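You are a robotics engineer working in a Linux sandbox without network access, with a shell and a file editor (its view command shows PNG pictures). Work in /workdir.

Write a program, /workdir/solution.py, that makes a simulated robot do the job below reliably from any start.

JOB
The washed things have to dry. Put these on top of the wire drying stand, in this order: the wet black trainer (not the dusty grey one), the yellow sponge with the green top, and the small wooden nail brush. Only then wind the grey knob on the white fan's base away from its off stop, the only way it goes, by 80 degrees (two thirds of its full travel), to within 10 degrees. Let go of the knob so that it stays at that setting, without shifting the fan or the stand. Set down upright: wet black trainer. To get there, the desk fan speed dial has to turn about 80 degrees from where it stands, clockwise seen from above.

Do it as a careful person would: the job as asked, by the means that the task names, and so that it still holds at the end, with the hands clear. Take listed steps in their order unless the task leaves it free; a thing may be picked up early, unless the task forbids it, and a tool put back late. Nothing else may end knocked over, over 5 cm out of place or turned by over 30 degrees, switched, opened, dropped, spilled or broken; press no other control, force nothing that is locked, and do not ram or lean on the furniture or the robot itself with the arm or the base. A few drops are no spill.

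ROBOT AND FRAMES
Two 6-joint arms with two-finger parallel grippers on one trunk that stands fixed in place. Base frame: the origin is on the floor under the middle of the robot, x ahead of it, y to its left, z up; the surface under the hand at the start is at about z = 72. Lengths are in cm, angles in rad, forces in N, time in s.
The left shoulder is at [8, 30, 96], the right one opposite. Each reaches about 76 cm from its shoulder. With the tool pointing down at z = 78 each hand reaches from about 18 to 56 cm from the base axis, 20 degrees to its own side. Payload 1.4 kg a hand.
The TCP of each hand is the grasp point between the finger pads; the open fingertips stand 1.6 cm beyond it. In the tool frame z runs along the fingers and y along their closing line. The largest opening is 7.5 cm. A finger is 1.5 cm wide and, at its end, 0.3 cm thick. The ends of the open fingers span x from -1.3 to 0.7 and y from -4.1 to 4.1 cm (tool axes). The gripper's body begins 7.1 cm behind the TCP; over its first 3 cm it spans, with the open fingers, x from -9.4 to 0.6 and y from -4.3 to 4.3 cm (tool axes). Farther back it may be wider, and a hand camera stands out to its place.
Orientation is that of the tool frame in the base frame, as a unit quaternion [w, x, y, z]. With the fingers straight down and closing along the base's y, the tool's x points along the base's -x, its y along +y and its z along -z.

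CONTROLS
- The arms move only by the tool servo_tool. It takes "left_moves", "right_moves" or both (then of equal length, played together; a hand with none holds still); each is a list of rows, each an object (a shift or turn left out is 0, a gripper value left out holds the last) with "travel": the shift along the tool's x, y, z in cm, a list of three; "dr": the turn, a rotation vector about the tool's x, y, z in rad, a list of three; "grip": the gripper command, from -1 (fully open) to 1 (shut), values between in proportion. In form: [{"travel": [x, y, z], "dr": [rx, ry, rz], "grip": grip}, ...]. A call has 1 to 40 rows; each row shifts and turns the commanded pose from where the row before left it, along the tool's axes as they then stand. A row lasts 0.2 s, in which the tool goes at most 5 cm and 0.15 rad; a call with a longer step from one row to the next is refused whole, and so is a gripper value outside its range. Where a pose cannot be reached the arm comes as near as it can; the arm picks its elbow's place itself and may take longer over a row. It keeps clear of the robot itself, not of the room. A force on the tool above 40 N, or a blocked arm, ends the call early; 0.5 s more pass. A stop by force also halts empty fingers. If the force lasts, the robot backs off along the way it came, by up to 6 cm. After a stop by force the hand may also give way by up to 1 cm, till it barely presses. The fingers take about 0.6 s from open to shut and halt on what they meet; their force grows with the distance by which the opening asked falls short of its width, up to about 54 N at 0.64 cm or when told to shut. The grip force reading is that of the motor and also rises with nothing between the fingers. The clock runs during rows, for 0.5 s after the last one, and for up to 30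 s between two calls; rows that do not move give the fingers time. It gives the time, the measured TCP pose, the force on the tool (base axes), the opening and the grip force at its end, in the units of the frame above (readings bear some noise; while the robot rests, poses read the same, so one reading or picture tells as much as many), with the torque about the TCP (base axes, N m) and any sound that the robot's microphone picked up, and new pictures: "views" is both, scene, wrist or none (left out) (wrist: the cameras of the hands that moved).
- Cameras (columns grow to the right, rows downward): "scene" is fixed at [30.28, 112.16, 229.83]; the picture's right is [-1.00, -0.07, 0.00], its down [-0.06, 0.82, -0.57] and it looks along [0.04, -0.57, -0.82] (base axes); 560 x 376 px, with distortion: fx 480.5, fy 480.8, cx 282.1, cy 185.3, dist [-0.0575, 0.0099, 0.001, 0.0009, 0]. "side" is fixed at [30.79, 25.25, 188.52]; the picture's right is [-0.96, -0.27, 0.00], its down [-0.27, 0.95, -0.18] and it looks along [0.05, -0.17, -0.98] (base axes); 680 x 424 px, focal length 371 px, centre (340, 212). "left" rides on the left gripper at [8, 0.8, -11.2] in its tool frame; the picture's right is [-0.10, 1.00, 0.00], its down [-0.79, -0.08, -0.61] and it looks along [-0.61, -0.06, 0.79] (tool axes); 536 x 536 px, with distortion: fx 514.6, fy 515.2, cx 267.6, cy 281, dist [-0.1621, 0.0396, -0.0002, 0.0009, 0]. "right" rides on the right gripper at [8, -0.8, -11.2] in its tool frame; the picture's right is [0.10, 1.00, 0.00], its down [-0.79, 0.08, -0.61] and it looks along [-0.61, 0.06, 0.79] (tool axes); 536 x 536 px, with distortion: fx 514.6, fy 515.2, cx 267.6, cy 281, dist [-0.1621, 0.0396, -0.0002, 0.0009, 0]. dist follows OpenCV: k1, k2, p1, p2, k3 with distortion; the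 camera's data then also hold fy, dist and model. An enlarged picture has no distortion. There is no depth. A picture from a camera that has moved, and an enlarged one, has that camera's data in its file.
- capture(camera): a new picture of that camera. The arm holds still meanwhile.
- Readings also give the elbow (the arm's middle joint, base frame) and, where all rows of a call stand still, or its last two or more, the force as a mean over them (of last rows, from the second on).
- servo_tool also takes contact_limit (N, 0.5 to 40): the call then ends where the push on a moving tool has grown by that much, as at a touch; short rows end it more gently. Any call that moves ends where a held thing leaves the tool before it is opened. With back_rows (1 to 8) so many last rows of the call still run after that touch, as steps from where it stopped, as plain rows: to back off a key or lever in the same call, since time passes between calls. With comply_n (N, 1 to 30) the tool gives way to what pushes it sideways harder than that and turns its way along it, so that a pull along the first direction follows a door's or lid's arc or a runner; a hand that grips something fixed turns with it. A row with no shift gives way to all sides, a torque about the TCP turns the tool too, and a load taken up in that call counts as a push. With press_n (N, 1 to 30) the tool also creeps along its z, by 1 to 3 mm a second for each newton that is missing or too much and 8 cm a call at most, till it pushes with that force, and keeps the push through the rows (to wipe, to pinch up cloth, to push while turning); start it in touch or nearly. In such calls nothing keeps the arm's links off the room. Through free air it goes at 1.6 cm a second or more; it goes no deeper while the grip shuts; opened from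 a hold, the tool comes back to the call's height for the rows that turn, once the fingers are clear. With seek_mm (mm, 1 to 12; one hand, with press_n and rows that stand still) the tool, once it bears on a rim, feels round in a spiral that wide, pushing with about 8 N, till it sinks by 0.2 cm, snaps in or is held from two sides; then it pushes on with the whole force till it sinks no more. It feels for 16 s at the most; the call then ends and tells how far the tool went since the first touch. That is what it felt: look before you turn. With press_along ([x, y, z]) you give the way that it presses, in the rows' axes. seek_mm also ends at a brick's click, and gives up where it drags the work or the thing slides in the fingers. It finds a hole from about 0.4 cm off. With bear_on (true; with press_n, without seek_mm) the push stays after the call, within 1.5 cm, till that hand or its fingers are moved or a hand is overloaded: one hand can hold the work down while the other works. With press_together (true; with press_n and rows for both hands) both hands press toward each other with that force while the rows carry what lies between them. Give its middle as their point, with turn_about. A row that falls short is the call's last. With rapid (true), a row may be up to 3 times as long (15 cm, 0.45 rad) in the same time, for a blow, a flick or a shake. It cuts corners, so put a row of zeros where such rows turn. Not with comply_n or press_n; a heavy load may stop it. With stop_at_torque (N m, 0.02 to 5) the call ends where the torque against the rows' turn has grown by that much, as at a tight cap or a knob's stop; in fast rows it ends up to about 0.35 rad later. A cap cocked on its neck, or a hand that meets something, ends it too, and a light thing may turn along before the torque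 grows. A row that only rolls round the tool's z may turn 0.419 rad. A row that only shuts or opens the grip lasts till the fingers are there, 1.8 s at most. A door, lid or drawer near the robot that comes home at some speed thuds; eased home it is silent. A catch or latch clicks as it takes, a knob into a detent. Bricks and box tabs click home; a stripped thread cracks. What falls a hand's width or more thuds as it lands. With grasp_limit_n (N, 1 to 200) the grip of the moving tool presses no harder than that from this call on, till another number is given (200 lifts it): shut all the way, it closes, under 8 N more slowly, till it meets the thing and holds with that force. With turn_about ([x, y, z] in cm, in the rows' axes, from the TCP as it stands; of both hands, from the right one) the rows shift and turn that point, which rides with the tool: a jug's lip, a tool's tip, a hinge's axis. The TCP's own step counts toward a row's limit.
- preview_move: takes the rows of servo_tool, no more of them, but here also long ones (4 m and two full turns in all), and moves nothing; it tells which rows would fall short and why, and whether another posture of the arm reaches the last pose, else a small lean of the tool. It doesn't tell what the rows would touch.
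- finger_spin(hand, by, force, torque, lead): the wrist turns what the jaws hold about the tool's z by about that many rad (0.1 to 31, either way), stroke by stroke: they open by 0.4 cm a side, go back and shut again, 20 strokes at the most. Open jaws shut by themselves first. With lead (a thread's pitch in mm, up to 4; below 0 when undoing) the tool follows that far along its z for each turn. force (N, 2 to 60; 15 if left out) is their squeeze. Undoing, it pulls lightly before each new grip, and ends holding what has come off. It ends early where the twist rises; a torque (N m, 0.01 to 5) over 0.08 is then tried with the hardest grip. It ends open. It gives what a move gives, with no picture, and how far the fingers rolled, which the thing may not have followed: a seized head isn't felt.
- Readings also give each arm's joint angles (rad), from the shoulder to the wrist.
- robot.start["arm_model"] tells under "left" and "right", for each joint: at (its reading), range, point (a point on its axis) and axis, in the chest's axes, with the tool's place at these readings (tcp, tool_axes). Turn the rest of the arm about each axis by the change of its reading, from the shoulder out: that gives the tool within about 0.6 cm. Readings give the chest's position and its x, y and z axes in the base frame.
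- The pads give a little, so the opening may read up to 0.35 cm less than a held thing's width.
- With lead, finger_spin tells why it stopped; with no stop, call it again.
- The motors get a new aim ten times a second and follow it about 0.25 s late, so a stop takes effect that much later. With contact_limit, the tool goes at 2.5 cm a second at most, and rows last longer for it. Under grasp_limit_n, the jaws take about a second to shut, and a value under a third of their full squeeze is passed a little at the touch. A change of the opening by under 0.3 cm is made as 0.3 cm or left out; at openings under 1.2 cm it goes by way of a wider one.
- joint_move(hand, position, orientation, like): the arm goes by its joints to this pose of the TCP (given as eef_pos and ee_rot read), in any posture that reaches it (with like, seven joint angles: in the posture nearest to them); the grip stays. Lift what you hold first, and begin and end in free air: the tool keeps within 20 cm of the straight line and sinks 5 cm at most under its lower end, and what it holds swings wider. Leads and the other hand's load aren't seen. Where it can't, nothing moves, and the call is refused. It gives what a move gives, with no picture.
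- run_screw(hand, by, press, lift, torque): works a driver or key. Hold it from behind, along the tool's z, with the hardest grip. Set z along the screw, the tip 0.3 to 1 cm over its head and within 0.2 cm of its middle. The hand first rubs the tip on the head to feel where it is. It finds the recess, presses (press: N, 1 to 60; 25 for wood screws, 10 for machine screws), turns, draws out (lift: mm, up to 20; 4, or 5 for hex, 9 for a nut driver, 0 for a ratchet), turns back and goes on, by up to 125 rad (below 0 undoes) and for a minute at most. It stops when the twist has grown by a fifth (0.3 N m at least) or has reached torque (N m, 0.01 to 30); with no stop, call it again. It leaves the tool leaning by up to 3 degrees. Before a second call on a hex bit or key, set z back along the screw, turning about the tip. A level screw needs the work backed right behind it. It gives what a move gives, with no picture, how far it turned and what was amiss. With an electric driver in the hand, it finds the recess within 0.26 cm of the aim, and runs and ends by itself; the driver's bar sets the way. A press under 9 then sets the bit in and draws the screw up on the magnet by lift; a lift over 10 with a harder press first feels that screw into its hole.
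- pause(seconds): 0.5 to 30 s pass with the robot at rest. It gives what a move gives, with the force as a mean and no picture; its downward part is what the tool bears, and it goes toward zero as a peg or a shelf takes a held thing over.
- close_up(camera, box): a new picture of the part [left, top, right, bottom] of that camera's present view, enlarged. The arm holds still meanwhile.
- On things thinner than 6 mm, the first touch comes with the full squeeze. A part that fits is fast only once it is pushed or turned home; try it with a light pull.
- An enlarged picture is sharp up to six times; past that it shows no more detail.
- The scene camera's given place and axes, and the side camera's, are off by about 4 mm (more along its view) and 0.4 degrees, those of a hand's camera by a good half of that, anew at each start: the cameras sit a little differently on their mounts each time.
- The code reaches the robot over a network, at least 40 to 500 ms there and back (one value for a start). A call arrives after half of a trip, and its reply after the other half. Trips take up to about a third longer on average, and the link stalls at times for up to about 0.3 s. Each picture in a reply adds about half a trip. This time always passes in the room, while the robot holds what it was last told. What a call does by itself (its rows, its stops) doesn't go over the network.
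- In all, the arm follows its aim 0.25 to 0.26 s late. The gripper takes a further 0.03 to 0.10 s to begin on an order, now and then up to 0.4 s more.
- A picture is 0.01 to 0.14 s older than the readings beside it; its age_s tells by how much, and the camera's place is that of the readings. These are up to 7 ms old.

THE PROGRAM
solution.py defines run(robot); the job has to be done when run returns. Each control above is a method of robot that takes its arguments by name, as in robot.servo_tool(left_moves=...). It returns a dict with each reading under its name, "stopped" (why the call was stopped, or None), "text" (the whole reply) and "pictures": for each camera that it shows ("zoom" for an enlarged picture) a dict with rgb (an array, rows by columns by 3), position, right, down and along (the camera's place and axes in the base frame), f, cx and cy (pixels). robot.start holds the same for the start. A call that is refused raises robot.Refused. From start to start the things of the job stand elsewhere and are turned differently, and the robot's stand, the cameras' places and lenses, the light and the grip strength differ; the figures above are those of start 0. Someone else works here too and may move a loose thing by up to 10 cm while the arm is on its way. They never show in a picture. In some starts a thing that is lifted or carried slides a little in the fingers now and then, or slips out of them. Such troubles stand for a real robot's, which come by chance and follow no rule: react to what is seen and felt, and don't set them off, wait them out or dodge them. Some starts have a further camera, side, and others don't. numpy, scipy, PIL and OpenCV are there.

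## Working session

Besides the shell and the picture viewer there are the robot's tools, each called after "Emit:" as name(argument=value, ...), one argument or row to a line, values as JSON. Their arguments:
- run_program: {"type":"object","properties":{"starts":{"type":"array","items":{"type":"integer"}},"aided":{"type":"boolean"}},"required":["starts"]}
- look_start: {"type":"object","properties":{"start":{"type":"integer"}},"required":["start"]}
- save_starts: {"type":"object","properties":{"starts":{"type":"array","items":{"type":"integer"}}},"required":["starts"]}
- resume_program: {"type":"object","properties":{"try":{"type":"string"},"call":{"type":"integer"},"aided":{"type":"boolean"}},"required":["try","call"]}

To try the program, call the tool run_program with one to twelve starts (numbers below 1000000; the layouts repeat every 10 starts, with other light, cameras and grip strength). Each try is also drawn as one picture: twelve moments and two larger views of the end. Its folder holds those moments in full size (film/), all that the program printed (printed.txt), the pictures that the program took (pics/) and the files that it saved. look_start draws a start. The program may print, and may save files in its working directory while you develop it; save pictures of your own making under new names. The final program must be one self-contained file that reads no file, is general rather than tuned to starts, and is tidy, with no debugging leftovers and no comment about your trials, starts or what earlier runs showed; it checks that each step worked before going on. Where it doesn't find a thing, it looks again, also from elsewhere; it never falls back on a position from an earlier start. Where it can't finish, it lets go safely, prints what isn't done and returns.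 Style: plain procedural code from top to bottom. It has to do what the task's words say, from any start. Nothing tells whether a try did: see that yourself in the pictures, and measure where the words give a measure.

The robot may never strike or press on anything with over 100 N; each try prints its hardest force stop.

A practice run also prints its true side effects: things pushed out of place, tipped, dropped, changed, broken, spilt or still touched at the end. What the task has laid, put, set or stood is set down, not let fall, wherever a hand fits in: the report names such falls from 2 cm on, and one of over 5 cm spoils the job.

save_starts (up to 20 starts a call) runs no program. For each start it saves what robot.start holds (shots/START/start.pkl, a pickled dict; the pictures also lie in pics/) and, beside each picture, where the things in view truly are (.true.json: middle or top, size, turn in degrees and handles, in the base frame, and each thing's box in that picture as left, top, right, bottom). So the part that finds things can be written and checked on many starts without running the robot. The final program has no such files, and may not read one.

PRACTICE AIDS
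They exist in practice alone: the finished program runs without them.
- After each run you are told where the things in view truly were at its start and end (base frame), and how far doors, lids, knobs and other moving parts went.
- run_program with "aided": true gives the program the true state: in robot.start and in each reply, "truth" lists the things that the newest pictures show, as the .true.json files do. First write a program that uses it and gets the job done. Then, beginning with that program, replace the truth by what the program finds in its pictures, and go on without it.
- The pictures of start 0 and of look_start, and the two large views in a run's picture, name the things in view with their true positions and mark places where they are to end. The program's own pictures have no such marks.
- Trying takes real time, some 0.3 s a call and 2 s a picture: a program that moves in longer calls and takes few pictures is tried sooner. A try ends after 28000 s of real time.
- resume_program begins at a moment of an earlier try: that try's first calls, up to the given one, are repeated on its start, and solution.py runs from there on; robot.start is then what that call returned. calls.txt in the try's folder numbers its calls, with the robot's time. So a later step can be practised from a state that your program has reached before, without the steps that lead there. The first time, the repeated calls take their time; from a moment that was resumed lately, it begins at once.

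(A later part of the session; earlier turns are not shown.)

```bash
cd /workdir && cat src/4_plan.py src/5_motion.py
```

```text
# ---------------------------------------------------------------- planning

# Heights over a grip: where the hand arrives, turns straight down and is lined up.
HOVER, LOW, OVER = 8.5, 5.2, 3.8
# How far a thing may slide down in the fingers.
SAG = {"trainer": 3.5, "sponge": 1.0, "brush": 1.0}
# Hand poses before the knob: distance back from it, height over the table, lean in degrees.
KNOB_GRIP = (0.45, 5.05, 65)
KNOB_ABOVE = (1.2, 5.6, 65)
KNOB_ENTRY = (3.6, 6.6, 64)
KNOB_NEAR = (5.0, 8.5, 45)
KNOB_FAR = (10.0, 12.5, 20)
# In tool axes: a hand's camera, and the direction in which the fingers hide least from it.
HAND_CAMERA = np.array([8.0, 0, -11.2])
CLEAR_SIGHT = np.array([-0.47, 0, 0.88])


def outermost(name):
    """A few points of the model that span nearly all of it."""
    reaches = CORNERS[name] / np.ptp(CORNERS[name], axis=0) @ block(*[(-1, 0, 1)] * 3).T
    return CORNERS[name][np.unique(reaches.argmax(0))]


def solids_of(name, place):
    if name == "stand":
        # Fingertips may go a little way under its top, between the legs and over their rails.
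        ends, sides = ([14.7, 15.3], [-14.7, -15.3]), ([12.2, 12.8], [-12.2, -12.8])
        core = np.vstack([block([-15.3, 15.3], [-12.8, 12.8], [12.2, 12.8]),
                          block([-11, 11], [-8.5, 8.5], [0])])
        legs = [block(xs, ys, [0, 12.8]) for xs in ends for ys in sides]
        rails = [block(xs, [-12.8, 12.8], [0, 0.5]) for xs in ends]
        return [apply(place, solid) for solid in [core, *legs, *rails]]
    if name == "fan":
        return [apply(place, part) for _, part in MODELS[name]]
    return [apply(place, outermost(name) * [1, 1, 1.2 if name == "trainer" else 1])]


def gap_meter(solids):
    """A function that gives the distance from points to the nearest of these convex solids."""
    faces = [np.unique(ConvexHull(solid).equations.round(3), axis=0) for solid in solids]

    def gap(points):
        columns = points.reshape(-1, 3).T
        gaps = [(planes[:, :3] @ columns + planes[:, 3:]).max(0) for planes in faces]
        return np.min(gaps, 0).reshape(points.shape[:-1])
    return gap


def obstacles(world, without=(), more=()):
    solids = [solid for name, place in world.places.items() if name not in without
              for solid in solids_of(name, place)]
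    return gap_meter([TRUNK_ZONE, *solids, *more])


def ball_gaps(gap, stations, balls):
    """Gap of each of the hand's balls at each station, to the obstacles and to the table."""
    points = stations[:, None, :3] + balls[:, :3] @ tool_axes(stations).transpose(0, 2, 1)
    return gap(points) - balls[:, 3], points[..., 2] - TABLE_Z - balls[:, 3]


def arm_gaps(gap, hand, stations):
    links, spare = arm_posture(hand, stations)
    return gap(links[:, :5]) - 4.0, spare


def room(gap, hand, stations, balls):
    """The least gap between the obstacles and the hand or arm along a list of stations.

    Each entry of the list may also hold many stations: the result then holds as many gaps.
    """
    flat = np.reshape(stations, (-1, 6))
    gaps = np.hstack([ball_gaps(gap, flat, balls)[0], arm_gaps(gap, hand, flat)[0]])
    return gaps.min(1).reshape(np.shape(stations)[:-1]).min(0)


def load_balls(grip, sag=0.0):
    """The held thing, in tool axes, as balls of no size."""
    points = apply(grip.in_hand, outermost(grip.name)) - sag * UP @ tool_axes(grip.aligned)
    return np.pad(points, [(0, 0), (0, 1)])


def plan_path(world, hand, goal, balls):
    """Stations from where the hand is to the goal, by way of two points that keep it clear."""
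    # The arms keep clear of each other by themselves, but know nothing of a load.
    idle = [apply(tool_place(station(world, other)), hand_balls(OPEN)[:, :3])
            for other in SHOULDERS if world.held and other != hand]
    start, gap = station(world, hand), obstacles(world, more=idle)

    def gaps_along(path):
        to_things, to_table = ball_gaps(gap, path, balls)
        to_arm, spare = arm_gaps(gap, hand, path)
        return np.hstack([np.minimum(to_things, to_table + 1), to_arm, 2 + spare[:, None]])

    def merit(vias):
        legs = [start, *vias, goal]
        path = np.vstack([np.linspace(a, b, 9)[:-1] for a, b in zip(legs, legs[1:])] + [goal])
        gaps = gaps_along(path)
        wanted = np.minimum(3.5, np.linspace(gaps[0], gaps[-1], len(path)).clip(0.5) + 1)
        length = np.linalg.norm(np.diff(path, axis=0) * [1, 1, 1, 15, 40, 25], axis=1).sum()
        # A load that slips out near the table's edge would fall to the floor.
        by_edge = (29 - path[:, 0]).clip(0) * bool(world.held)
        return -((wanted - gaps).clip(0).max(1) ** 2 + 0.03 * by_edge ** 2).sum() - 0.05 * length

    top = max(start[2], goal[2])
    tries = [np.array([raised(a, top + rise - a[2]) for a in np.linspace(start, goal, 11)[picks]])
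             for rise in (0, 5, 10, 16) for picks in ([0, 10], [3, 7], [0, 5], [5, 10])]
    vias = max(tries, key=merit)
    leaning = 0 if world.held else 0.2
    change, _ = climb(lambda x: merit(vias + x.reshape(2, 6)), [4, 4, 4, 0.3, 0, leaning] * 2, 300)
    vias = vias + change.reshape(2, 6)
    gaps = gaps_along(route([start, *vias, goal], 1.0))[:-1]
    # What is too close at the start has to come clear along the way.
    least = np.minimum(-0.5, gaps[0] - 0.6 + 0.3 * np.arange(len(gaps))[:, None])
    return [*vias, goal] if (gaps > least).all() else None


def trainer_grips(place):
    """One finger goes inside the collar. Both are rolled to match its wall, which leans inward."""
    leans, twists = (3, 12, 22, 28, 34, 40), range(-20, 21, 10)
    for side, way, lean, twist in product((1, -1), (1, -1), leans, twists):
        heading = wrap(bearing(place[:3, 1] * side * way) - np.pi / 2)
        point = apply(place, [-5.45, 2.5 * side, 5.8]) - 0.075 * (32 - lean) * unit(heading)
        aligned = np.array([*point, heading, way * 8 * DEG, lean * DEG])
        yield SimpleNamespace(
            kind=(side, way, lean), station=aligned + [0, 0, 0, twist * DEG, 0, 0], aligned=aligned,
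            width=0.9, opening=4.4, vaults=False, merit=-abs(lean - 27) / 15 - abs(twist) / 10)


def block_grips(name, place):
    """Grips across a block; in a tight place twisted, rolled aside or near its end.

    It may be set down with a little more or less lean, since it then swings level in the fingers.
    What lies on its side is held by the fingertips. What is upside down can make a vault
    if it is held by its near end with much lean.
    """
    corners = TOE_CAP if name == "trainer" else CORNERS[name]
    heights = apply(place, corners)[:, 2]
    middle = apply(place, (corners.min(0) + corners.max(0)) / 2)
    tilts = (0, -14, 14) if is_upright(place) else [0]
    if is_upside_down(place):
        lowest, depth, backs = heights.min() + 1.9, np.inf, (0, 2.6)
    else:
        lowest, depth, backs = heights.min() + 2.3, 1.5 if is_upright(place) else 0.5, (0, 1.5, 3)
    for axis, width in zip(place[:3, :3].T, np.ptp(corners, axis=0)):
        if abs(axis[2]) > 0.7 or width > OPEN - 1:
            continue
        opening = min(OPEN, width + 2.6)
        twists = (0, -15, 15) if opening < OPEN else [0]
        rolls = (0, -15, 15, -28, 28) if opening < OPEN else (0, -18, 18)
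        for way, lean, back, twist, roll, tilt in product(
                (1, -1), range(0, 50, 7), backs, twists, rolls, tilts):
            heading = wrap(bearing(axis * way) - np.pi / 2)
            middle[2] = max(lowest, heights.max() - depth - abs(roll) / 30)
            square = np.array([*(middle - back * unit(heading)), heading, 0, lean * DEG])
            lower_finger = (opening / 2 + 0.3) * np.sin(abs(roll) * DEG)
            vaults = is_upside_down(place) and back > 0 and lean > 40 and not roll
            yield SimpleNamespace(
                kind=lean + tilt, width=width, opening=opening, vaults=vaults,
                station=backed(square + np.array([0, 0, 0, twist, roll, 0]) * DEG,
                               max(0, lower_finger - 0.65)),
                aligned=square + np.array([0, 0, 0, 0, roll / 2, tilt]) * DEG,
                merit=(lean / 6 if vaults else -((lean - 23) / 15) ** 2 - back ** 2 / 8)
                - abs(twist) / 10 - abs(roll) / 7 - abs(tilt) / 7)


def clear_grips(world, name, without=()):
    """The grips that a hand can reach and has room for, best first; of each kind only the best.

    Closing fingers turn the thing into line with them: it is then held as from "aligned".
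    """
    place, gap, best = world.places[name], obstacles(world, (name, *without)), {}
    by_collar = name == "trainer" and is_upright(place)
    grips = list(trainer_grips(place) if by_collar else block_grips(name, place))
    descents = np.array([backed(grip.station, height)
                         for height in (0, 2.5, LOW, HOVER) for grip in grips])
    balls = hand_balls(max(grip.opening for grip in grips))
    to_hand = ball_gaps(gap, descents, balls)[0].min(1)
    by_trunk = ball_gaps(gap_meter([TRUNK_ZONE]), descents[:len(grips)], balls)[0].min(1) < 0
    for hand in SHOULDERS:
        to_arm, spares = arm_gaps(gap, hand, descents)
        clears = np.minimum(to_hand, to_arm.min(1)).reshape(4, -1).min(0)
        for grip, clear, spare, tight in zip(grips, clears, spares.reshape(4, -1).min(0), by_trunk):
            merit = grip.merit + 0.5 * min(spare, 3) + min(clear, 3) + 3 * min(clear - 1.5, 0)
            merit -= 5 * (tight + sum(distance(grip.station, at) < 2 for at in world.failed[hand]))
            in_reach = spare > 0.5 and np.linalg.norm(grip.station[:3] - SHOULDERS[hand]) < 66
            rival = best.get((hand, grip.kind))
            if clear > -0.7 and in_reach and (not rival or merit > rival.merit):
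                best[hand, grip.kind] = SimpleNamespace(**{
                    **vars(grip), "name": name, "hand": hand, "merit": merit, "clear": clear,
                    "in_hand": np.linalg.inv(tool_place(grip.aligned)) @ place})
    return sorted(best.values(), key=lambda grip: -grip.merit)[:16]


def spots_for(world, grips):
    """Ways to set a thing on the stand from these grips: the best for each place and direction."""
    name, stand = grips[0].name, world.places["stand"]
    grid = apply(stand, block(np.arange(-13.5, 14, 1.5), np.arange(-12, 13, 1.5), [0]))
    # Margins to the stand's edge: the least and an ample one for the rim, the least for the middle.
    least, ample, central = (-5, 1.0, 5) if name == "trainer" else (0, 2.5, 2.5)
    knob_hand = np.vstack([apply(tool_place(at), hand_balls(OPEN)[:, :3])
                           for at in knob_stations(world.places["fan"])])
    found = []
    for grip in grips:
        headings = bearing(stand[:3, 3] - SHOULDERS[grip.hand]) + np.arange(-80, 81, 10) * DEG
        spots = np.array([[*point, heading, *grip.aligned[4:]]
                          for point, heading in product(grid, headings)])
        points = load_balls(grip)[:, :3] @ tool_axes(spots).transpose(0, 2, 1)
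        spots[:, 2] = STAND_Z - points[..., 2].min(1)
        points += spots[:, None, :3]
        inside, middles = stand_margin(world, points).min(1), points.mean(1)
        spare = np.minimum(arm_posture(grip.hand, spots)[1],
                           arm_posture(grip.hand, raised(spots, SAG[name] + 4))[1])
        wires_crossed = np.ptp(points @ stand[:3, 0], axis=1) / 1.5
        to_knob_hand = np.linalg.norm(middles[:, None] - knob_hand, axis=-1).min(1)
        merits = (grip.merit + 2 * np.minimum(inside, ample) + np.minimum(spare, 2)
                  + np.minimum(wires_crossed, 4) + np.minimum(to_knob_hand - 11, 0))
        for later in THINGS[THINGS.index(name) + 1:]:
            # Leave room over what still lies on the table, in case that is moved toward the stand.
            apart = np.linalg.norm((points - world.places[later][:3, 3])[..., :2], axis=-1).min(1)
            merits += (0.25 if name == "trainer" else 0.1) * np.minimum(apart - 18, 0)
        usable = (inside > least) & (stand_margin(world, middles) > central) & (spare > 0.7)
        for i in np.flatnonzero(usable):
            cell = (*(middles[i, :2] // 2.8), spots[i, 3] // (30 * DEG))
            found.append((merits[i], cell, grip, spots[i]))

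    gap, best = obstacles(world, (name, "stand")), {}
    for merit, cell, grip, spot in sorted(found, key=lambda entry: -entry[0]):
        if cell not in best:
            balls = np.vstack([hand_balls(release_opening(grip)), load_balls(grip)])
            way_out = np.array([spot, backed(spot, LOW), backed(spot, HOVER)])
            clear = room(gap, grip.hand, way_out, balls)
            best[cell] = clear > 0.7 and SimpleNamespace(
                grip=grip, station=spot, place=tool_place(spot) @ grip.in_hand,
                merit=merit + crowding(clear),
                balls=np.vstack([np.column_stack([apply(tool_place(at), balls[:, :3]), balls[:, 3]])
                                 for at in (spot, way_out[2], grip.station)]))
    return list(filter(None, best.values()))


def release_opening(grip):
    return min(grip.opening, grip.width + (3.5 if grip.name == "trainer" else 1.5))


def crowding(gap):
    return np.minimum(gap - 3, 0) - 20 * (gap < 0.7)


def plan_spot(world, grips):
    """Choose a grip and a spot on the stand that also leave room for the things still to come."""
    first = THINGS.index(grips[0].name)
    choices = [spots_for(world, grips)]
    if not choices[0]:
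        return None
    for later in range(first + 1, len(THINGS)):
        grips = clear_grips(world, THINGS[later], without=THINGS[first:later])
        choices.append(grips and spots_for(world, grips))
    choices = list(filter(None, choices))

    def conflicts(earlier, later):
        gap = gap_meter(solids_of(earlier[0].grip.name, np.eye(4)))
        balls = np.array([spot.balls for spot in later], np.float32)
        return np.array([crowding((gap(apply(np.linalg.inv(spot.place), balls[..., :3]))
                                   - balls[..., 3]).min(1)) for spot in earlier])

    merits = [np.array([spot.merit for spot in spots]) for spots in choices]
    if len(choices) == 2:
        merits[0] += (conflicts(*choices) + merits[1]).max(1)
    if len(choices) == 3:
        rest = conflicts(*choices[1:]) + merits[1][:, None] + merits[2]
        merits[0] += [(rest + second[:, None] + third).max() for second, third in
                      zip(conflicts(choices[0], choices[1]), conflicts(choices[0], choices[2]))]
    return choices[0][merits[0].argmax()]


def vault(start):
    """Stations that swing the hand over the lower end of what it holds, till that lies flat."""
    x, y, z, heading, roll, lean = start.T
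    radius = z - TABLE_Z - 0.6
    return [np.stack([x + radius * np.sin(angle) * np.cos(heading),
                      y + radius * np.sin(angle) * np.sin(heading),
                      TABLE_Z + 2.2 + (radius - 2.2) * np.cos(angle),
                      heading, roll, lean * np.cos(0.75 * angle)], -1)
            for angle in np.array([0, 20, 45, 70, 90]) * DEG]


def plan_righting(world, grips):
    """Choose a grip and a free spot on the table, for what can't go on the stand as it lies.

    From its side it is rolled over an edge, from upside down it is stood on end for a vault.
    Otherwise it is only brought to where there is more room, a small thing toward the other hand.
    """
    name, found = grips[0].name, []
    gap = obstacles(world, [name])
    for grip in grips:
        rise = (tool_place(grip.aligned) @ grip.in_hand)[2, 2]
        rolls = (70, -70, 77, -77, 84, -84) if name == "trainer" else (60, -60)
        turns = product(rolls if abs(rise) < 0.8 else [0], [-98 * grip.vaults])
        spots = np.array([[x, y, 0, heading * DEG, roll * DEG, grip.aligned[5] + pitch * DEG]
                          for x, y, heading, (roll, pitch) in product(
                              range(34, 60, 5), range(-35, 50, 5), range(-120, 121, 20), turns)])
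        axes = tool_axes(spots)
        points = spots[:, None, :3] + load_balls(grip)[:, :3] @ axes.transpose(0, 2, 1)
        spots[:, 2] = TABLE_Z - points[..., 2].min(1)
        drawn_out = spots - np.pad(9 * axes[..., 2], [(0, 0), (0, 3)])
        ways = np.array([raised(spots, 8), *(vault(spots) if grip.vaults else [spots, drawn_out])])
        spare = np.min([arm_posture(grip.hand, way)[1] for way in ways], 0)
        gains = axes[:, 2] @ grip.in_hand[:3, 2] - rise
        picks = (spare > 0.7) & (gains > -0.3) & within(points, (31, 66), (-38, 55)).all(1)
        if picks.any():
            balls = np.vstack([hand_balls(release_opening(grip)), load_balls(grip)])
            clear = room(gap, grip.hand, ways[:, picks], balls)
            askew = abs(wrap(spots[:, 3] - bearing(spots[:, :3] - SHOULDERS[grip.hand])))
            merits = (grip.merit + np.minimum(spare, 3) - 3 * askew
                      + gains * (30 if name == "trainer" else 8))[picks]
            merits += 0.7 * np.minimum(clear, 9)
            if rise > 0.8 and name != "trainer":
                merits -= 0.2 * spots[picks, 1] * np.sign(SHOULDERS[grip.hand][1])
            found += [SimpleNamespace(grip=grip, station=spot, merit=merit)
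                      for spot, merit in zip(spots[picks][clear > 2], merits[clear > 2])]
    return max(found, key=lambda spot: spot.merit, default=None)


def plan_outlook(world, point):
    """A hand and a station from which its camera has this point well in view."""
    gap, best, best_merit = obstacles(world), None, -np.inf
    for hand, lean, away, swing in product(SHOULDERS, (-15, 0, 15, 30), (44, 38, 32), (0, -30, 30)):
        at = np.array([0, 0, 0, bearing(point - SHOULDERS[hand]) + swing * DEG, 0, lean * DEG])
        at[:3] = point - apply(tool_place(at), HAND_CAMERA + away * CLEAR_SIGHT)
        merit = away / 4 - lean / 15 - abs(swing) / 30
        if (merit > best_merit and at[0] < 42 and at[2] > STAND_Z + 6
                and arm_posture(hand, at[None])[1] > 1
                and room(gap, hand, at[None], hand_balls(OPEN)) > 3):
            best, best_merit = (hand, at), merit
    return best


def knob_station(fan, back, height, lean, swing=0.0):
    """The hand before the knob, pointing at it from so many degrees of swing off the fan's axis."""
    spot = KNOB - back * unit(swing * DEG) + height * UP
    return station_of(fan @ tool_place(np.array([*spot, swing * DEG, 0, lean * DEG])))


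def knob_stations(fan):
    return [knob_station(fan, *KNOB_GRIP, swing) for swing in (-12, 12)] + [
        knob_station(fan, *KNOB_NEAR), knob_station(fan, *KNOB_FAR)]


# ---------------------------------------------------------------- moving and looking

def call(world, control, **arguments):
    reply = getattr(world.robot, control)(**arguments)
    if "time_s" in reply:
        world.readings = reply
    return reply


def station(world, hand):
    w, x, y, z = world.readings[hand + "_ee_rot"]
    axes = Rotation.from_quat([x, y, z, w]).as_matrix()
    return station_of(place_at(world.readings[hand + "_eef_pos"], axes))


def follow(world, hand, stations, step, **options):
    """Give the hand the steps between these stations; return why it was stopped, if it was."""
    path = route(stations, step)
    axes = tool_axes(path)
    lag = 7 if world.held else 4  # The soft joints yield to a load.
    rows = [{"travel": (shift @ a).tolist(),
             "dr": Rotation.from_matrix(a.T @ b).as_rotvec().tolist()}
            for shift, a, b in zip(np.diff(path[:, :3], axis=0), axes, axes[1:])]
    for first in range(0, len(rows), 40):
        reply = call(world, "servo_tool", **{hand + "_moves": rows[first:first + 40]}, **options)
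        if reply["stopped"]:
            return reply["stopped"]
        if np.linalg.norm((station(world, hand) - path[:first + 41][-1])[:3]) > lag:
            log('   FELL SHORT',reply['text'][:300]) #DEV
            return "fell short"
    return None


def move(world, hand, goals, step=3.0, **options):
    return follow(world, hand, [station(world, hand), *goals], step, **options)


def reach(world, hand, goals, step=3.0, slack=0.3, **options):
    """Move, then take up what the soft joints have left undone."""
    stopped = move(world, hand, goals, step, **options)
    for _ in range(2):
        error = goals[-1] - station(world, hand)
        if stopped or max(np.linalg.norm(error[:3]), 12 * np.linalg.norm(error[3:])) < slack:
            break
        stopped = move(world, hand, goals[-1:], 1.0, **options)
    return stopped


def set_fingers(world, hand, opening, **options):
    """Open or shut the fingers; return the opening that they come to."""
    row = {"grip": float(np.clip(1 - 2 * opening / OPEN, -1, 1))}
    return call(world, "servo_tool", **{hand + "_moves": [row]}, **options)[hand + "_grip_width"]


def press_down(world, hand, depth):
    """Let the hand sink, by about depth at most, till it or what it holds bears on something."""
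    heights = [station(world, hand)[2]]
    for count in (20, *[8] * int(depth)):
        down = (-UP @ tool_axes(station(world, hand))).tolist()
        reply = call(world, "servo_tool", **{hand + "_moves": [{"travel": [0, 0, 0]}] * count},
                     press_n=3, press_along=down)
        heights.append(station(world, hand)[2])
        if reply["stopped"] or heights[-2] - heights[-1] < 0.5 or heights[0] - heights[-1] > depth:
            break


def ease_off(world, hand):
    """Take the push back, or the soft arm would spring forward when the fingers open."""
    height = station(world, hand)[2]
    for _ in range(6):
        if station(world, hand)[2] < height + 0.2:
            move(world, hand, [raised(station(world, hand), 0.5)])


def travel(world, hand, goal, slack=0.25):
    """Go to a station along a clear path; return whether the hand got there."""
    balls = hand_balls(world.readings[hand + "_grip_width"])
    if world.held:
        balls = np.vstack([balls, load_balls(world.held, SAG[world.held.name])])
    path = plan_path(world, hand, goal, balls)
    if path is None or reach(world, hand, path, 2.0 if world.held else 3.0, slack):
        return False
    return np.linalg.norm((station(world, hand) - goal)[:3]) < 1.5 + slack


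def park(world, but=None):
    for hand, goal in PARKED.items():
        if hand != but and np.linalg.norm((station(world, hand) - goal)[:3]) > 4:
            travel(world, hand, goal, slack=3)


def snap(world, camera, centre=None, radius=None):
    """A picture from this camera, enlarged around a ball if one is given; None if out of view."""
    if centre is None:
        return call(world, "capture", camera=camera)["pictures"][camera]
    whole = snap(world, camera) if camera in SHOULDERS else world.robot.start["pictures"][camera]
    pixels = project(whole, centre + radius * np.vstack([np.eye(3), -np.eye(3)]))
    size = whole["rgb"].shape[1::-1]
    low, high = np.clip([pixels.min(0), pixels.max(0)], 0, size).astype(int)
    if (high - low).min() < 16:
        return None
    box = [*low.tolist(), *high.tolist()]
    return call(world, "close_up", camera=camera, box=box)["pictures"]["zoom"]


def fixed_pictures(world, *ball):
    return [snap(world, camera, *ball) for camera in world.robot.start["pictures"]
            if camera not in SHOULDERS]


def outlooks(world, near, fixed):
    """Pictures from the fixed cameras, then from the hands all over the table, nearest first."""
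    park(world)
    if fixed:
        yield None, fixed_pictures(world)
    points = sorted(block([31, 50], [-32, -11, 11, 33], [TABLE_Z]),
                    key=lambda point: np.linalg.norm(point - near))
    for point in [near, *points]:
        hand, at = plan_outlook(world, point) or (None, None)
        if hand:
            park(world, but=hand)
            set_fingers(world, hand, OPEN)
            if travel(world, hand, at, slack=3):
                yield hand, [snap(world, hand)]


def find(world, names, fixed=True):
    """Locate these things anew, looking from one place after another till each is seen well."""
    known = [middle_of(name, world.places[name]) for name in names if name in world.places]
    straight_ahead = np.array([35, 0, TABLE_Z])
    qualities = dict.fromkeys(names, FAIR)
    for hand, pictures in outlooks(world, known[0] if known else straight_ahead, fixed):
        for name in names:
            if qualities[name] < GOOD:
                place, quality = search(world, pictures, name)
                if name == "brush" and name in world.handled and not hand:
                    quality = min(quality, GOOD - 0.1)  # From afar its bristles don't show.
                if quality > qualities[name]:
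                    world.places[name], qualities[name] = place, quality
        if min(qualities.values()) >= GOOD:
            break
    park(world)
    for name in names:
        if qualities[name] == FAIR:
            raise Unfinished(f"the {name} was not found")
        if fixed and (name == "trainer" or name in world.handled):
            # The fixed cameras tell best where it lies, if they see it at all.
            look_again(world, name)
        if name == "brush" and name in world.handled and not is_upside_down(world.places[name]):
            look_along(world, name)
            if fixed:
                look_again(world, name)


def look_along(world, name):
    """See from just over a thing which side it lies on; from aside, the bristles may be hidden."""
    grips = clear_grips(world, name)
    if not grips:
        return
    hand, corners = grips[0].hand, apply(world.places[name], CORNERS[name])
    under = np.array([*corners.mean(0)[:2], corners[:, 2].min()])
    set_fingers(world, hand, OPEN)
    if travel(world, hand, backed(grips[0].station, HOVER), slack=0.8):
        place, quality = fit_any_way(world, [snap(world, hand)], name, under)
        log('   along q %.2f'%quality,place[:3,3].round(1),place[:3,2].round(1),_err(name,place)) #DEV
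        if quality > FAIR:
            world.places[name] = place
    park(world)


def look_again(world, name, hand=None, steps=(1.5, 1.5, 0, 0, 0, 0.15), least=FAIR):
    """Fit a thing near its last place, with a hand's camera or else with the fixed ones.

    If it is seen, note its place and return how far off it was; if not, return infinity.
    """
    old, model = world.places[name], name
    if hand and name == "trainer":
        # From so close only one end shows, and it hardly tells how far off it is.
        model = "collar" if is_upright(old) else "toe"
        steps, least = (0.9, 0.8, 0.05, 0, 0, 0), least - 0.1
    elif name == "brush" and is_upside_down(old):
        # The bristles hide most of the wood.
        steps, least = (0.2, 0.8, 0, 0, 0, 0.05) if hand else steps, least - 0.2
    ball = middle_of(name, old), VIEW_RADII[name]
    pictures = [snap(world, hand)] if hand else fixed_pictures(world, *ball)
    place, quality = fit_near(world, model, old, pictures, steps)
    if quality < least:
        return np.inf
    world.places[name] = place
    return shifted_by(name, old, place)


def camera_error(world, hand, view, fingers):
    """How far from their reading the fingers seem to lie; the same holds for what is near them."""
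    tool, everywhere = tool_place(station(world, hand)), SimpleNamespace(**vars(view))
    everywhere.valid = np.ones_like(view.valid)
    seen, _ = fit(world, [everywhere], fingers, [tool], (0.25, 0.25, 0.25, 0, 0, 0))
    return (seen - tool)[:3, 3]


def check_on(world, name):
    """Whether a thing has stayed where it was, as far as the fixed cameras can tell."""
    old = world.places[name]
    pictures = fixed_pictures(world, middle_of(name, old), VIEW_RADII[name])
    place, quality = fit_near(world, name, old, pictures, (2.5, 2.5, 0, 0, 0, 0.1))
    if name in THINGS and quality and quality < FAIR:
        place, quality = search(world, fixed_pictures(world), name)
    if quality < GOOD + 0.1 or shifted_by(name, old, place) < 1.5:
        return True
    world.places[name] = place
    return False
```

```bash
cd /workdir && cat src/6_job.py
```

```text
# ---------------------------------------------------------------- the three things

SQUEEZE = {"trainer": 200, "sponge": 6, "brush": 10}
ALONG_TOP = (0.4, 0.7, 0, 0, 0, 0.05)  # Steps of a fit from close by that keeps a thing's height.


def withdraw(world, grip, opening):
    """Open the fingers and lift them off a thing.

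    The sponge may catch on a tip and come along: shutting the fingers tells, and frees it.
    """
    hand = grip.hand
    for _ in range(3):
        set_fingers(world, hand, opening)
        at = station(world, hand)
        reach(world, hand, [backed(at, 4.4)], 0.8, slack=0.5)
        if grip.name != "sponge":
            break
        if set_fingers(world, hand, 0, grasp_limit_n=SQUEEZE["sponge"]) < 0.3:
            break
        press_down(world, hand, LOW)
        ease_off(world, hand)
    set_fingers(world, hand, opening)
    move(world, hand, [backed(at, LOW), backed(at, HOVER)], 0.8)


def still_held(world):
    """Whether the thing is still between the fingers; if it is gone, note where it was lost."""
    held = world.held
    if (world.readings[held.hand + "_grip_width"] > 0.6 * held.width
            or set_fingers(world, held.hand, 0) > 0.25):
        return True
    world.places[held.name] = tool_place(station(world, held.hand)) @ held.in_hand
    world.places[held.name][2, 3] = TABLE_Z
    world.held = None
    return False


def sideways_error(world, grip, target, on_thing):
    """From just over a thing, see how far aside the target lies; None if the thing isn't seen."""
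    name, hand, picture = grip.name, grip.hand, snap(world, grip.hand)
    steps = (0.3, 0.3, 0.4, 0, 0, 0.05)
    place, quality = fit_near(world, name, world.places[name], [picture], steps)
    if quality < FAIR:
        return None
    view = make_view(world, picture, station(world, hand)[:3], 6.5, 400)
    across = tool_axes(target)[:, 1]
    goal = (place @ on_thing)[:3, 3] - camera_error(world, hand, view, "open fingers")
    log('   centre off %.2f'%((goal - target[:3]) @ across)) #DEV
    return (target[:3] - goal) @ across * across


def come_down(world, grip, misses):
    """Bring the open fingers round the thing, looking on the way; return the station reached.

    Return None if the thing isn't seen near its place, or the hand is held up. After misses the
    hand's camera is trusted further, since a thing that fell may rest on another one.
    """
    name, hand, target = grip.name, grip.hand, grip.station
    on_thing = np.linalg.inv(world.places[name]) @ tool_place(target)
    doubt = min(misses, 3) + (2.4 if name == "trainer" else 3.5)
    rise = 0.6 + min(misses, 3) * (1.0 if name == "trainer" else 0.3)
    set_fingers(world, hand, OPEN)
    if not travel(world, hand, backed(target, HOVER), slack=0.8):
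        return None
    for height, steps in ((HOVER, (1, 1, 0.6, 0, 0, 0.1)), (LOW, ALONG_TOP)):
        if height == LOW:
            move(world, hand, [backed(target, LOW + 0.6)], 1.0)
            move(world, hand, [backed(target, LOW)], 1.0)
        if look_again(world, name, hand, steps) > doubt:
            return None
        target = station_of(world.places[name] @ on_thing)
        swing = 0.07 * max(grip.clear, 0.7)
        target[2] = grip.station[2] + np.clip(target[2] - grip.station[2], 0, rise)
        target[3] = grip.station[3] + np.clip(wrap(target[3] - grip.station[3]), -swing, swing)
    set_fingers(world, hand, grip.opening)
    barely_fits, across = grip.opening == OPEN, tool_axes(target)[:, 1]
    for _ in range(5):
        # Coming down the same way each time, the joints lag the same, so the correction holds.
        move(world, hand, [backed(target, height) for height in (OVER + 2.8, LOW, OVER)], 1.0)
        error = sideways_error(world, grip, target, on_thing) if barely_fits else 0
        if error is None:
            return None
        target[:3] -= error
        aside = (station(world, hand) - backed(target, OVER))[:3] @ across
        log('   aside %.2f'%aside) #DEV
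        if abs(aside) < (0.15 if barely_fits else 0.4):
            break
    stopped = follow(world, hand, [backed(target, OVER), target], 0.8, contact_limit=14)
    bearing_on = stopped or world.readings[hand + "_wrist_force"][2] >= 7
    if not bearing_on and station(world, hand)[2] > target[2] + 0.5:
        move(world, hand, [target], 0.8, contact_limit=14)
    log('   target',_st(target)) #DEV
    arrived = np.linalg.norm((station(world, hand) - target)[:3]) <= 1.5
    if arrived and barely_fits:
        arrived = look_again(world, name, hand, (0.3, 0.3, 0.4, 0, 0, 0), 0.22) < np.inf
    if not arrived:
        world.handled.add(name)  # A finger may have tipped it.
        return None
    return target


def let_go(world):
    held, world.held = world.held, None
    world.places[held.name] = tool_place(station(world, held.hand)) @ held.in_hand
    withdraw(world, held, release_opening(held))


def put_down(world, depth):
    """Set the held thing down on whatever is below it."""
    press_down(world, world.held.hand, depth)
    ease_off(world, world.held.hand)
    let_go(world)


def put_back(world):
    """Return the held thing to where it was taken, so that another grip can be tried."""
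    held = world.held
    world.failed[held.hand].append(held.station)
    heights = [LOW] if held.name == "trainer" else [HOVER, LOW, 2.5]
    if travel(world, held.hand, backed(held.station, heights[0]), slack=0.8):
        move(world, held.hand, [backed(held.station, height) for height in heights], 1.0)
    if still_held(world):
        put_down(world, 30)


def shut_on(world, grip):
    """Shut the fingers; return their opening if it is what this grip should give, or else 0."""
    width = set_fingers(world, grip.hand, 0, grasp_limit_n=min(20, SQUEEZE[grip.name]))
    if width > 0.3:
        world.handled.add(grip.name)
    if SQUEEZE[grip.name] > 20:
        width = set_fingers(world, grip.hand, 0, grasp_limit_n=SQUEEZE[grip.name])
    return width if 0.55 * grip.width < width < grip.width + 0.9 else 0


def pick_up(world, grip, misses):
    """Take the thing and lift it a little; return whether it is held."""
    name, hand = grip.name, grip.hand
    target = come_down(world, grip, misses)
    width = 0 if target is None else shut_on(world, grip)
    if width:
        world.held = grip
        if not is_upright(world.places.pop(name)) and abs(grip.station[4]) > 20 * DEG:
            # So rolled a hand may lose it. Drawn aside first, it has more room for the next try.
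            aside = target + 1.7 * (backed(target, LOW) - target) * [1, 1, 0, 0, 0, 0]
            move(world, hand, [aside], 0.5)
        reach(world, hand, [backed(target, LOW)], 1.0, slack=1.0)
    if not width or not still_held(world):
        world.failed[hand].append(grip.station)
        withdraw(world, grip, max(grip.opening, world.readings[hand + "_grip_width"]))
        return False
    if world.readings[hand + "_grip_width"] < 0.75 * width and misses < 3:
        put_down(world, LOW + 2)  # It has slid to the fingertips and must be taken anew.
        return False
    if name != "trainer":
        move(world, hand, [backed(target, HOVER)], 1.5)  # The way in is known to be clear.
    return still_held(world)


def turn_over(world, spot):
    """Set the held thing down on the table so that it comes to lie the right way up."""
    held, height = world.held, SAG[world.held.name] + 3.7
    arrived = travel(world, held.hand, raised(spot.station, height), slack=0.8)
    if not still_held(world):
        return
    if not arrived:
        put_back(world)
        return
    press_down(world, held.hand, 30)
    if held.vaults:
        # It stands on end now. Take it anew near its top, and so lightly that it can swivel.
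        log('   on end',_st(station(world, held.hand)),'planned',_st(spot.station)) #DEV
        ease_off(world, held.hand)
        set_fingers(world, held.hand, held.width + 0.6)
        reach(world, held.hand, [spot.station], 0.8)
        if set_fingers(world, held.hand, 0, grasp_limit_n=4) > 1:
            move(world, held.hand, vault(spot.station), 0.7, contact_limit=25)
    let_go(world)


def set_on_stand(world, spot):
    """Carry the held thing over its spot, lower it by feel and let go; return whether it did."""
    held = world.held
    height = SAG[held.name] + 3.7
    for _ in range(4):
        arrived = travel(world, held.hand, raised(spot.station, height), slack=0.8)
        if not still_held(world):
            return False
        if check_on(world, "stand") and arrived:
            press_down(world, held.hand, height + 2.5)
            if held.name == "trainer" and station(world, held.hand)[2] > spot.station[2] + 2.5:
                # Only its toe may be down. Held loosely, it swings level.
                log('   loosen %.1f'%(station(world, held.hand)[2] - spot.station[2])) #DEV
                set_fingers(world, held.hand, 0, grasp_limit_n=8)
                press_down(world, held.hand, height + 2.5)
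                set_fingers(world, held.hand, 0, grasp_limit_n=SQUEEZE["trainer"])
            if not still_held(world):
                return False
            if -2.5 < station(world, held.hand)[2] - spot.station[2] < height - 1:
                ease_off(world, held.hand)
                let_go(world)
                world.places[held.name] = spot.place
                return True
            move(world, held.hand, [raised(spot.station, height + 1.5)], 1.0)
        spot = plan_spot(world, [held])
        if not spot:
            break
    put_back(world)
    return False


def is_on_stand(world, name):
    place = world.places[name]
    middle = middle_of(name, place)
    return middle[2] > STAND_Z and stand_margin(world, middle) > 1 and is_upright(place)


def put_on_stand(world, name):
    """Go on till the thing has been set down on the stand and is seen to lie there, upright."""
    misses = 0
    for _ in range(12):
        grips = clear_grips(world, name)
        on_stand = grips and is_upright(world.places[name]) and plan_spot(world, grips)
        spot = on_stand or grips and plan_righting(world, grips)
        taken = spot and pick_up(world, spot.grip, misses)
        if taken and not on_stand:
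            turn_over(world, spot)
            find(world, [name])
        elif taken and set_on_stand(world, spot):
            # Seen from the fixed cameras, the trainer may hide the small things.
            seen = name != "trainer" and look_again(world, name, spot.grip.hand, ALONG_TOP) < 3.5
            park(world)
            if look_again(world, name, least=0.22) == np.inf and not seen:
                find(world, [name])
            if is_on_stand(world, name):
                return
        else:
            misses += 1
            if misses > 2:
                world.handled.add(name)
            find(world, [name], fixed=misses % 3 != 0)
    raise Unfinished(f"the {name} could not be taken, or did not stay on the stand")


# ---------------------------------------------------------------- the knob

def knob_place(fan, angle):
    return fan @ place_at(KNOB, turn(-UP * angle * DEG))


def face_knob(world, outlook):
    """Go to an outlook before the knob; return whether the hand got there."""
    return any(travel(world, "right", knob_station(world.places["fan"], *outlook, swing), slack=0.6)
               for swing in (0, 10, -10))


def look_at_fan(world, least):
    """Fit the fan's foot with the right hand's camera; return how far off it was, if it is seen."""
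    fan, steps = world.places["fan"], (1, 1, 1.5, 0.04, 0.04, 0.1)
    place, quality = fit_near(world, "foot", fan, [snap(world, "right")], steps)
    if quality < least:
        return np.inf
    world.places["fan"] = place
    return np.linalg.norm(apply(place, KNOB) - apply(fan, KNOB))


def read_knob(world, expected):
    """The knob's angle in degrees, clockwise from pointing at the fan's stem."""
    for _ in range(4):
        moved = look_at_fan(world, GOOD) if face_knob(world, KNOB_FAR) else np.inf
        if moved == np.inf:
            find(world, ["fan"])
        if moved > 2.5:
            continue
        fan = world.places["fan"]
        guesses = [knob_place(fan, expected + off) for off in (0, -25, 25, -50)]
        centre = middle_of("knob", guesses[0])
        view = make_view(world, snap(world, "right", centre, 4), centre, VIEW_RADII["knob"], 400)
        knob, quality = fit(world, [view], "knob", guesses, (0.3, 0.3, 0.6, 0, 0, 0.2))
        if quality > GOOD:
            return -bearing((np.linalg.inv(fan) @ knob)[:3, 0]) / DEG
    raise Unfinished("the knob's setting cannot be seen")


def sight_knob(world, angle):
    """See the knob and the fingertips in one picture, which cancels the camera's own error.

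    Return the fan's place as the hand has to take it, or None if the knob isn't there.
    """
    fan = world.places["fan"]
    guess = knob_place(fan, angle)
    centre = middle_of("knob", guess)
    view = make_view(world, snap(world, "right", centre, 5.5), centre, 4.4, 400)
    view.valid[:] = True
    knob, _ = fit(world, [view], "profile", [guess], (0.3, 0.3, 0.4, 0, 0, 0))
    shift = (knob - guess)[:3, 3] - camera_error(world, "right", view, "fingers")
    log('   sight',(shift@fan[:3,:3]).round(2),'dark %.2f'%grade_of(view, ["dark"])[paint(view, "profile", knob) > 0].mean()) #DEV
    if grade_of(view, ["dark"])[paint(view, "profile", knob) > 0].mean() < 0.2:
        return None
    return place_at(shift, np.eye(3)) @ fan


def wind_knob(world, angle, goal):
    """Turn the knob from one angle to about another.

    The fan's cage hangs over the knob, so the hand comes in low and turns it in short strokes.
    """
    hand, gap = "right", obstacles(world, without=("fan",))

    def at(pose, swing):
        return knob_station(world.places["fan"], *pose, swing)

    def clearance(swing):
        stations = np.array([at(KNOB_GRIP, swing), at(KNOB_ENTRY, swing)])
        return min(2.0, room(gap, hand, stations, hand_balls(KNOB_OPENING))) - abs(swing) / 30

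    middle = max((0, 4, -4), key=lambda swing: min(clearance(swing - 10), clearance(swing + 10)))
    entry = max((middle, middle + 8, middle - 8), key=clearance)
    strokes = int(np.ceil(abs(goal - angle) / 21))
    sweep = (goal - angle) / strokes + np.sign(goal - angle)  # The soft joints lose a little of it.
    set_fingers(world, hand, KNOB_OPENING)
    fan = None if reach(world, hand, [at(KNOB_ENTRY, entry)], 1.2) else sight_knob(world, angle)
    if fan is not None:
        world.places["fan"] = fan
        stroke = [at(KNOB_GRIP, middle + share * sweep) for share in np.linspace(0.5, -0.5, 5)]
        stopped = (reach(world, hand, [at(KNOB_ABOVE, entry)], 0.5)
                   or reach(world, hand, stroke[:1], 0.5))
        for left in reversed(range(strokes)):
            if stopped or not 2.5 < set_fingers(world, hand, 0, grasp_limit_n=7) < 3.7:
                break
            stopped = follow(world, hand, stroke, 0.7)
            set_fingers(world, hand, KNOB_OPENING)
            if left and not stopped:
                stopped = follow(world, hand, stroke[::-1], 1.0)
                if np.linalg.norm((station(world, hand) - stroke[0])[:3]) > 0.4:
                    stopped = move(world, hand, stroke[:1], 0.5)
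        set_fingers(world, hand, KNOB_OPENING)
        move(world, hand, [at(KNOB_ABOVE, entry), at(KNOB_ENTRY, entry)], 0.8)
    move(world, hand, [at(KNOB_NEAR, 0)], 1.2)
    set_fingers(world, hand, OPEN)


def set_knob(world, by):
    set_fingers(world, "right", OPEN)
    angle = read_knob(world, 0)
    goal = angle + by
    for tolerance in (4, 4, 5, 5, 6, 7):
        if face_knob(world, KNOB_NEAR) and not 1.5 < look_at_fan(world, FAIR) < np.inf:
            wind_knob(world, angle, goal)
        angle = read_knob(world, goal)
        if abs(goal - angle) < tolerance:
            return
    raise Unfinished(f"the knob stands {abs(goal - angle):.0f} degrees off its setting")


# ---------------------------------------------------------------- the job

def run(robot):
    world = SimpleNamespace(robot=robot, readings=robot.start, places={}, held=None,
                            handled=set(), failed={hand: [] for hand in SHOULDERS})
    to_do = [f"{name} on the stand" for name in THINGS] + ["knob set"]
    try:
        for hand in PARKED:
            move(world, hand, [raised(station(world, hand), 7), PARKED[hand]])
        find(world, ["fan", "stand", *THINGS])
        for name in THINGS:
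            put_on_stand(world, name)
            to_do.pop(0)
        for name in THINGS:
            if not check_on(world, name) and not is_on_stand(world, name):
                to_do.insert(0, f"{name} on the stand")
                put_on_stand(world, name)
                to_do.pop(0)
        set_knob(world, 80)
        print("Done: trainer, sponge and brush are on the stand, and the knob is set.")
    except (Unfinished, robot.Refused) as reason:
        print(f"Not done: {', '.join(to_do)} ({reason}).")
    if world.held:
        put_down(world, 30)
    park(world)
```

```bash
cd /workdir && cat t22.py build.sh sub.py sm.sh; ls shots | wc -l
```

```text
# t22.py names mode part : first pictures of all dev runs
exec(open('dv.py').read())
names=sys.argv[1].split(','); part=int(sys.argv[3]); seen=set(); out={n:[] for n in names}
for d in sorted(glob.glob('runs/0[12]*/rec.pkl'))[::-1]:
    st=int(d.split('start')[1].split('/')[0])
    if st in seen or st%2!=part: continue
    R=pickle.load(open(d,'rb'))[:2]
    if len(R)<2 or {R[0]['camera'],R[1]['camera']}!={'scene','side'} or R[0]['key']=='zoom' or 'desk fan' not in R[1]['T']: continue
    seen.add(st)
    for e in R: e['pic']['rgb']=cv2.imdecode(e['pic']['jpg'],1)
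    pics=[e['pic'] for e in R if sys.argv[2]=='both' or e['camera']=='scene']
    w=SimpleNamespace(readings=R[1]['r'],places={},held=None,handled=set())
    for n in ['fan','stand','trainer','sponge','brush']:
        if n not in names: w.places[n]=true_place(R[1]['T'],n); continue
        P,q=search(w,pics,n); e=err(n,P,true_place(R[1]['T'],n)); w.places[n]=true_place(R[1]['T'],n)
        out[n].append('%d:%.2f/%.1f/%d'%(st,q,np.hypot(*e[:2]),e[3]))
for n in names: print(n,' '.join(out[n]))
#!/bin/bash
# build.sh dev [extra.py] | final
cd /workdir
if [ "$1" = final ]; then cat src/[1-9]_*.py | grep -v '#DEV' > solution.py
else cat src/[1-9]_*.py $2 src/dev.py > solution.py; fi
python3 -c "import ast;ast.parse(open('solution.py').read())" && wc -l solution.py
def sub(p,*pairs):
    p='/workdir/src/'+p; s=open(p).read()
    for a,b in pairs:
        assert s.count(a)==1,(p,a,s.count(a)); s=s.replace(a,b)
    open(p,'w').write(s)
def between(p,a,b,new):
    p='/workdir/src/'+p; s=open(p).read(); i=s.index(a); j=s.index(b,i+1) if b else len(s)
    open(p,'w').write(s[:i]+new+s[j:])
for d in runs/$1*; do echo -n "${d#runs/}: "; awk '/fit foot/{exit} 1' $d/log.txt | grep -E "== plan|STOP|grip 1.00|thud|search|NONE|Error" | awk '/== plan/{printf "%s%s ", substr($3,1,2), ($4=="None"?"-NONE":"")} /search/{printf "s%s%s ", substr($2,1,1), substr($5,2)} /grip 1.00/{printf "(%s) ", $13} /left the/{printf "LEFT "} /STOP/{printf "STOP "} /thud/{printf "THUD "} /path NONE/{printf "NOPATH "} /Error/{printf "ERROR "}'; grep READ $d/log.txt | awk '{printf "|%s/%s", $2,$4}'; echo; done
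40
```

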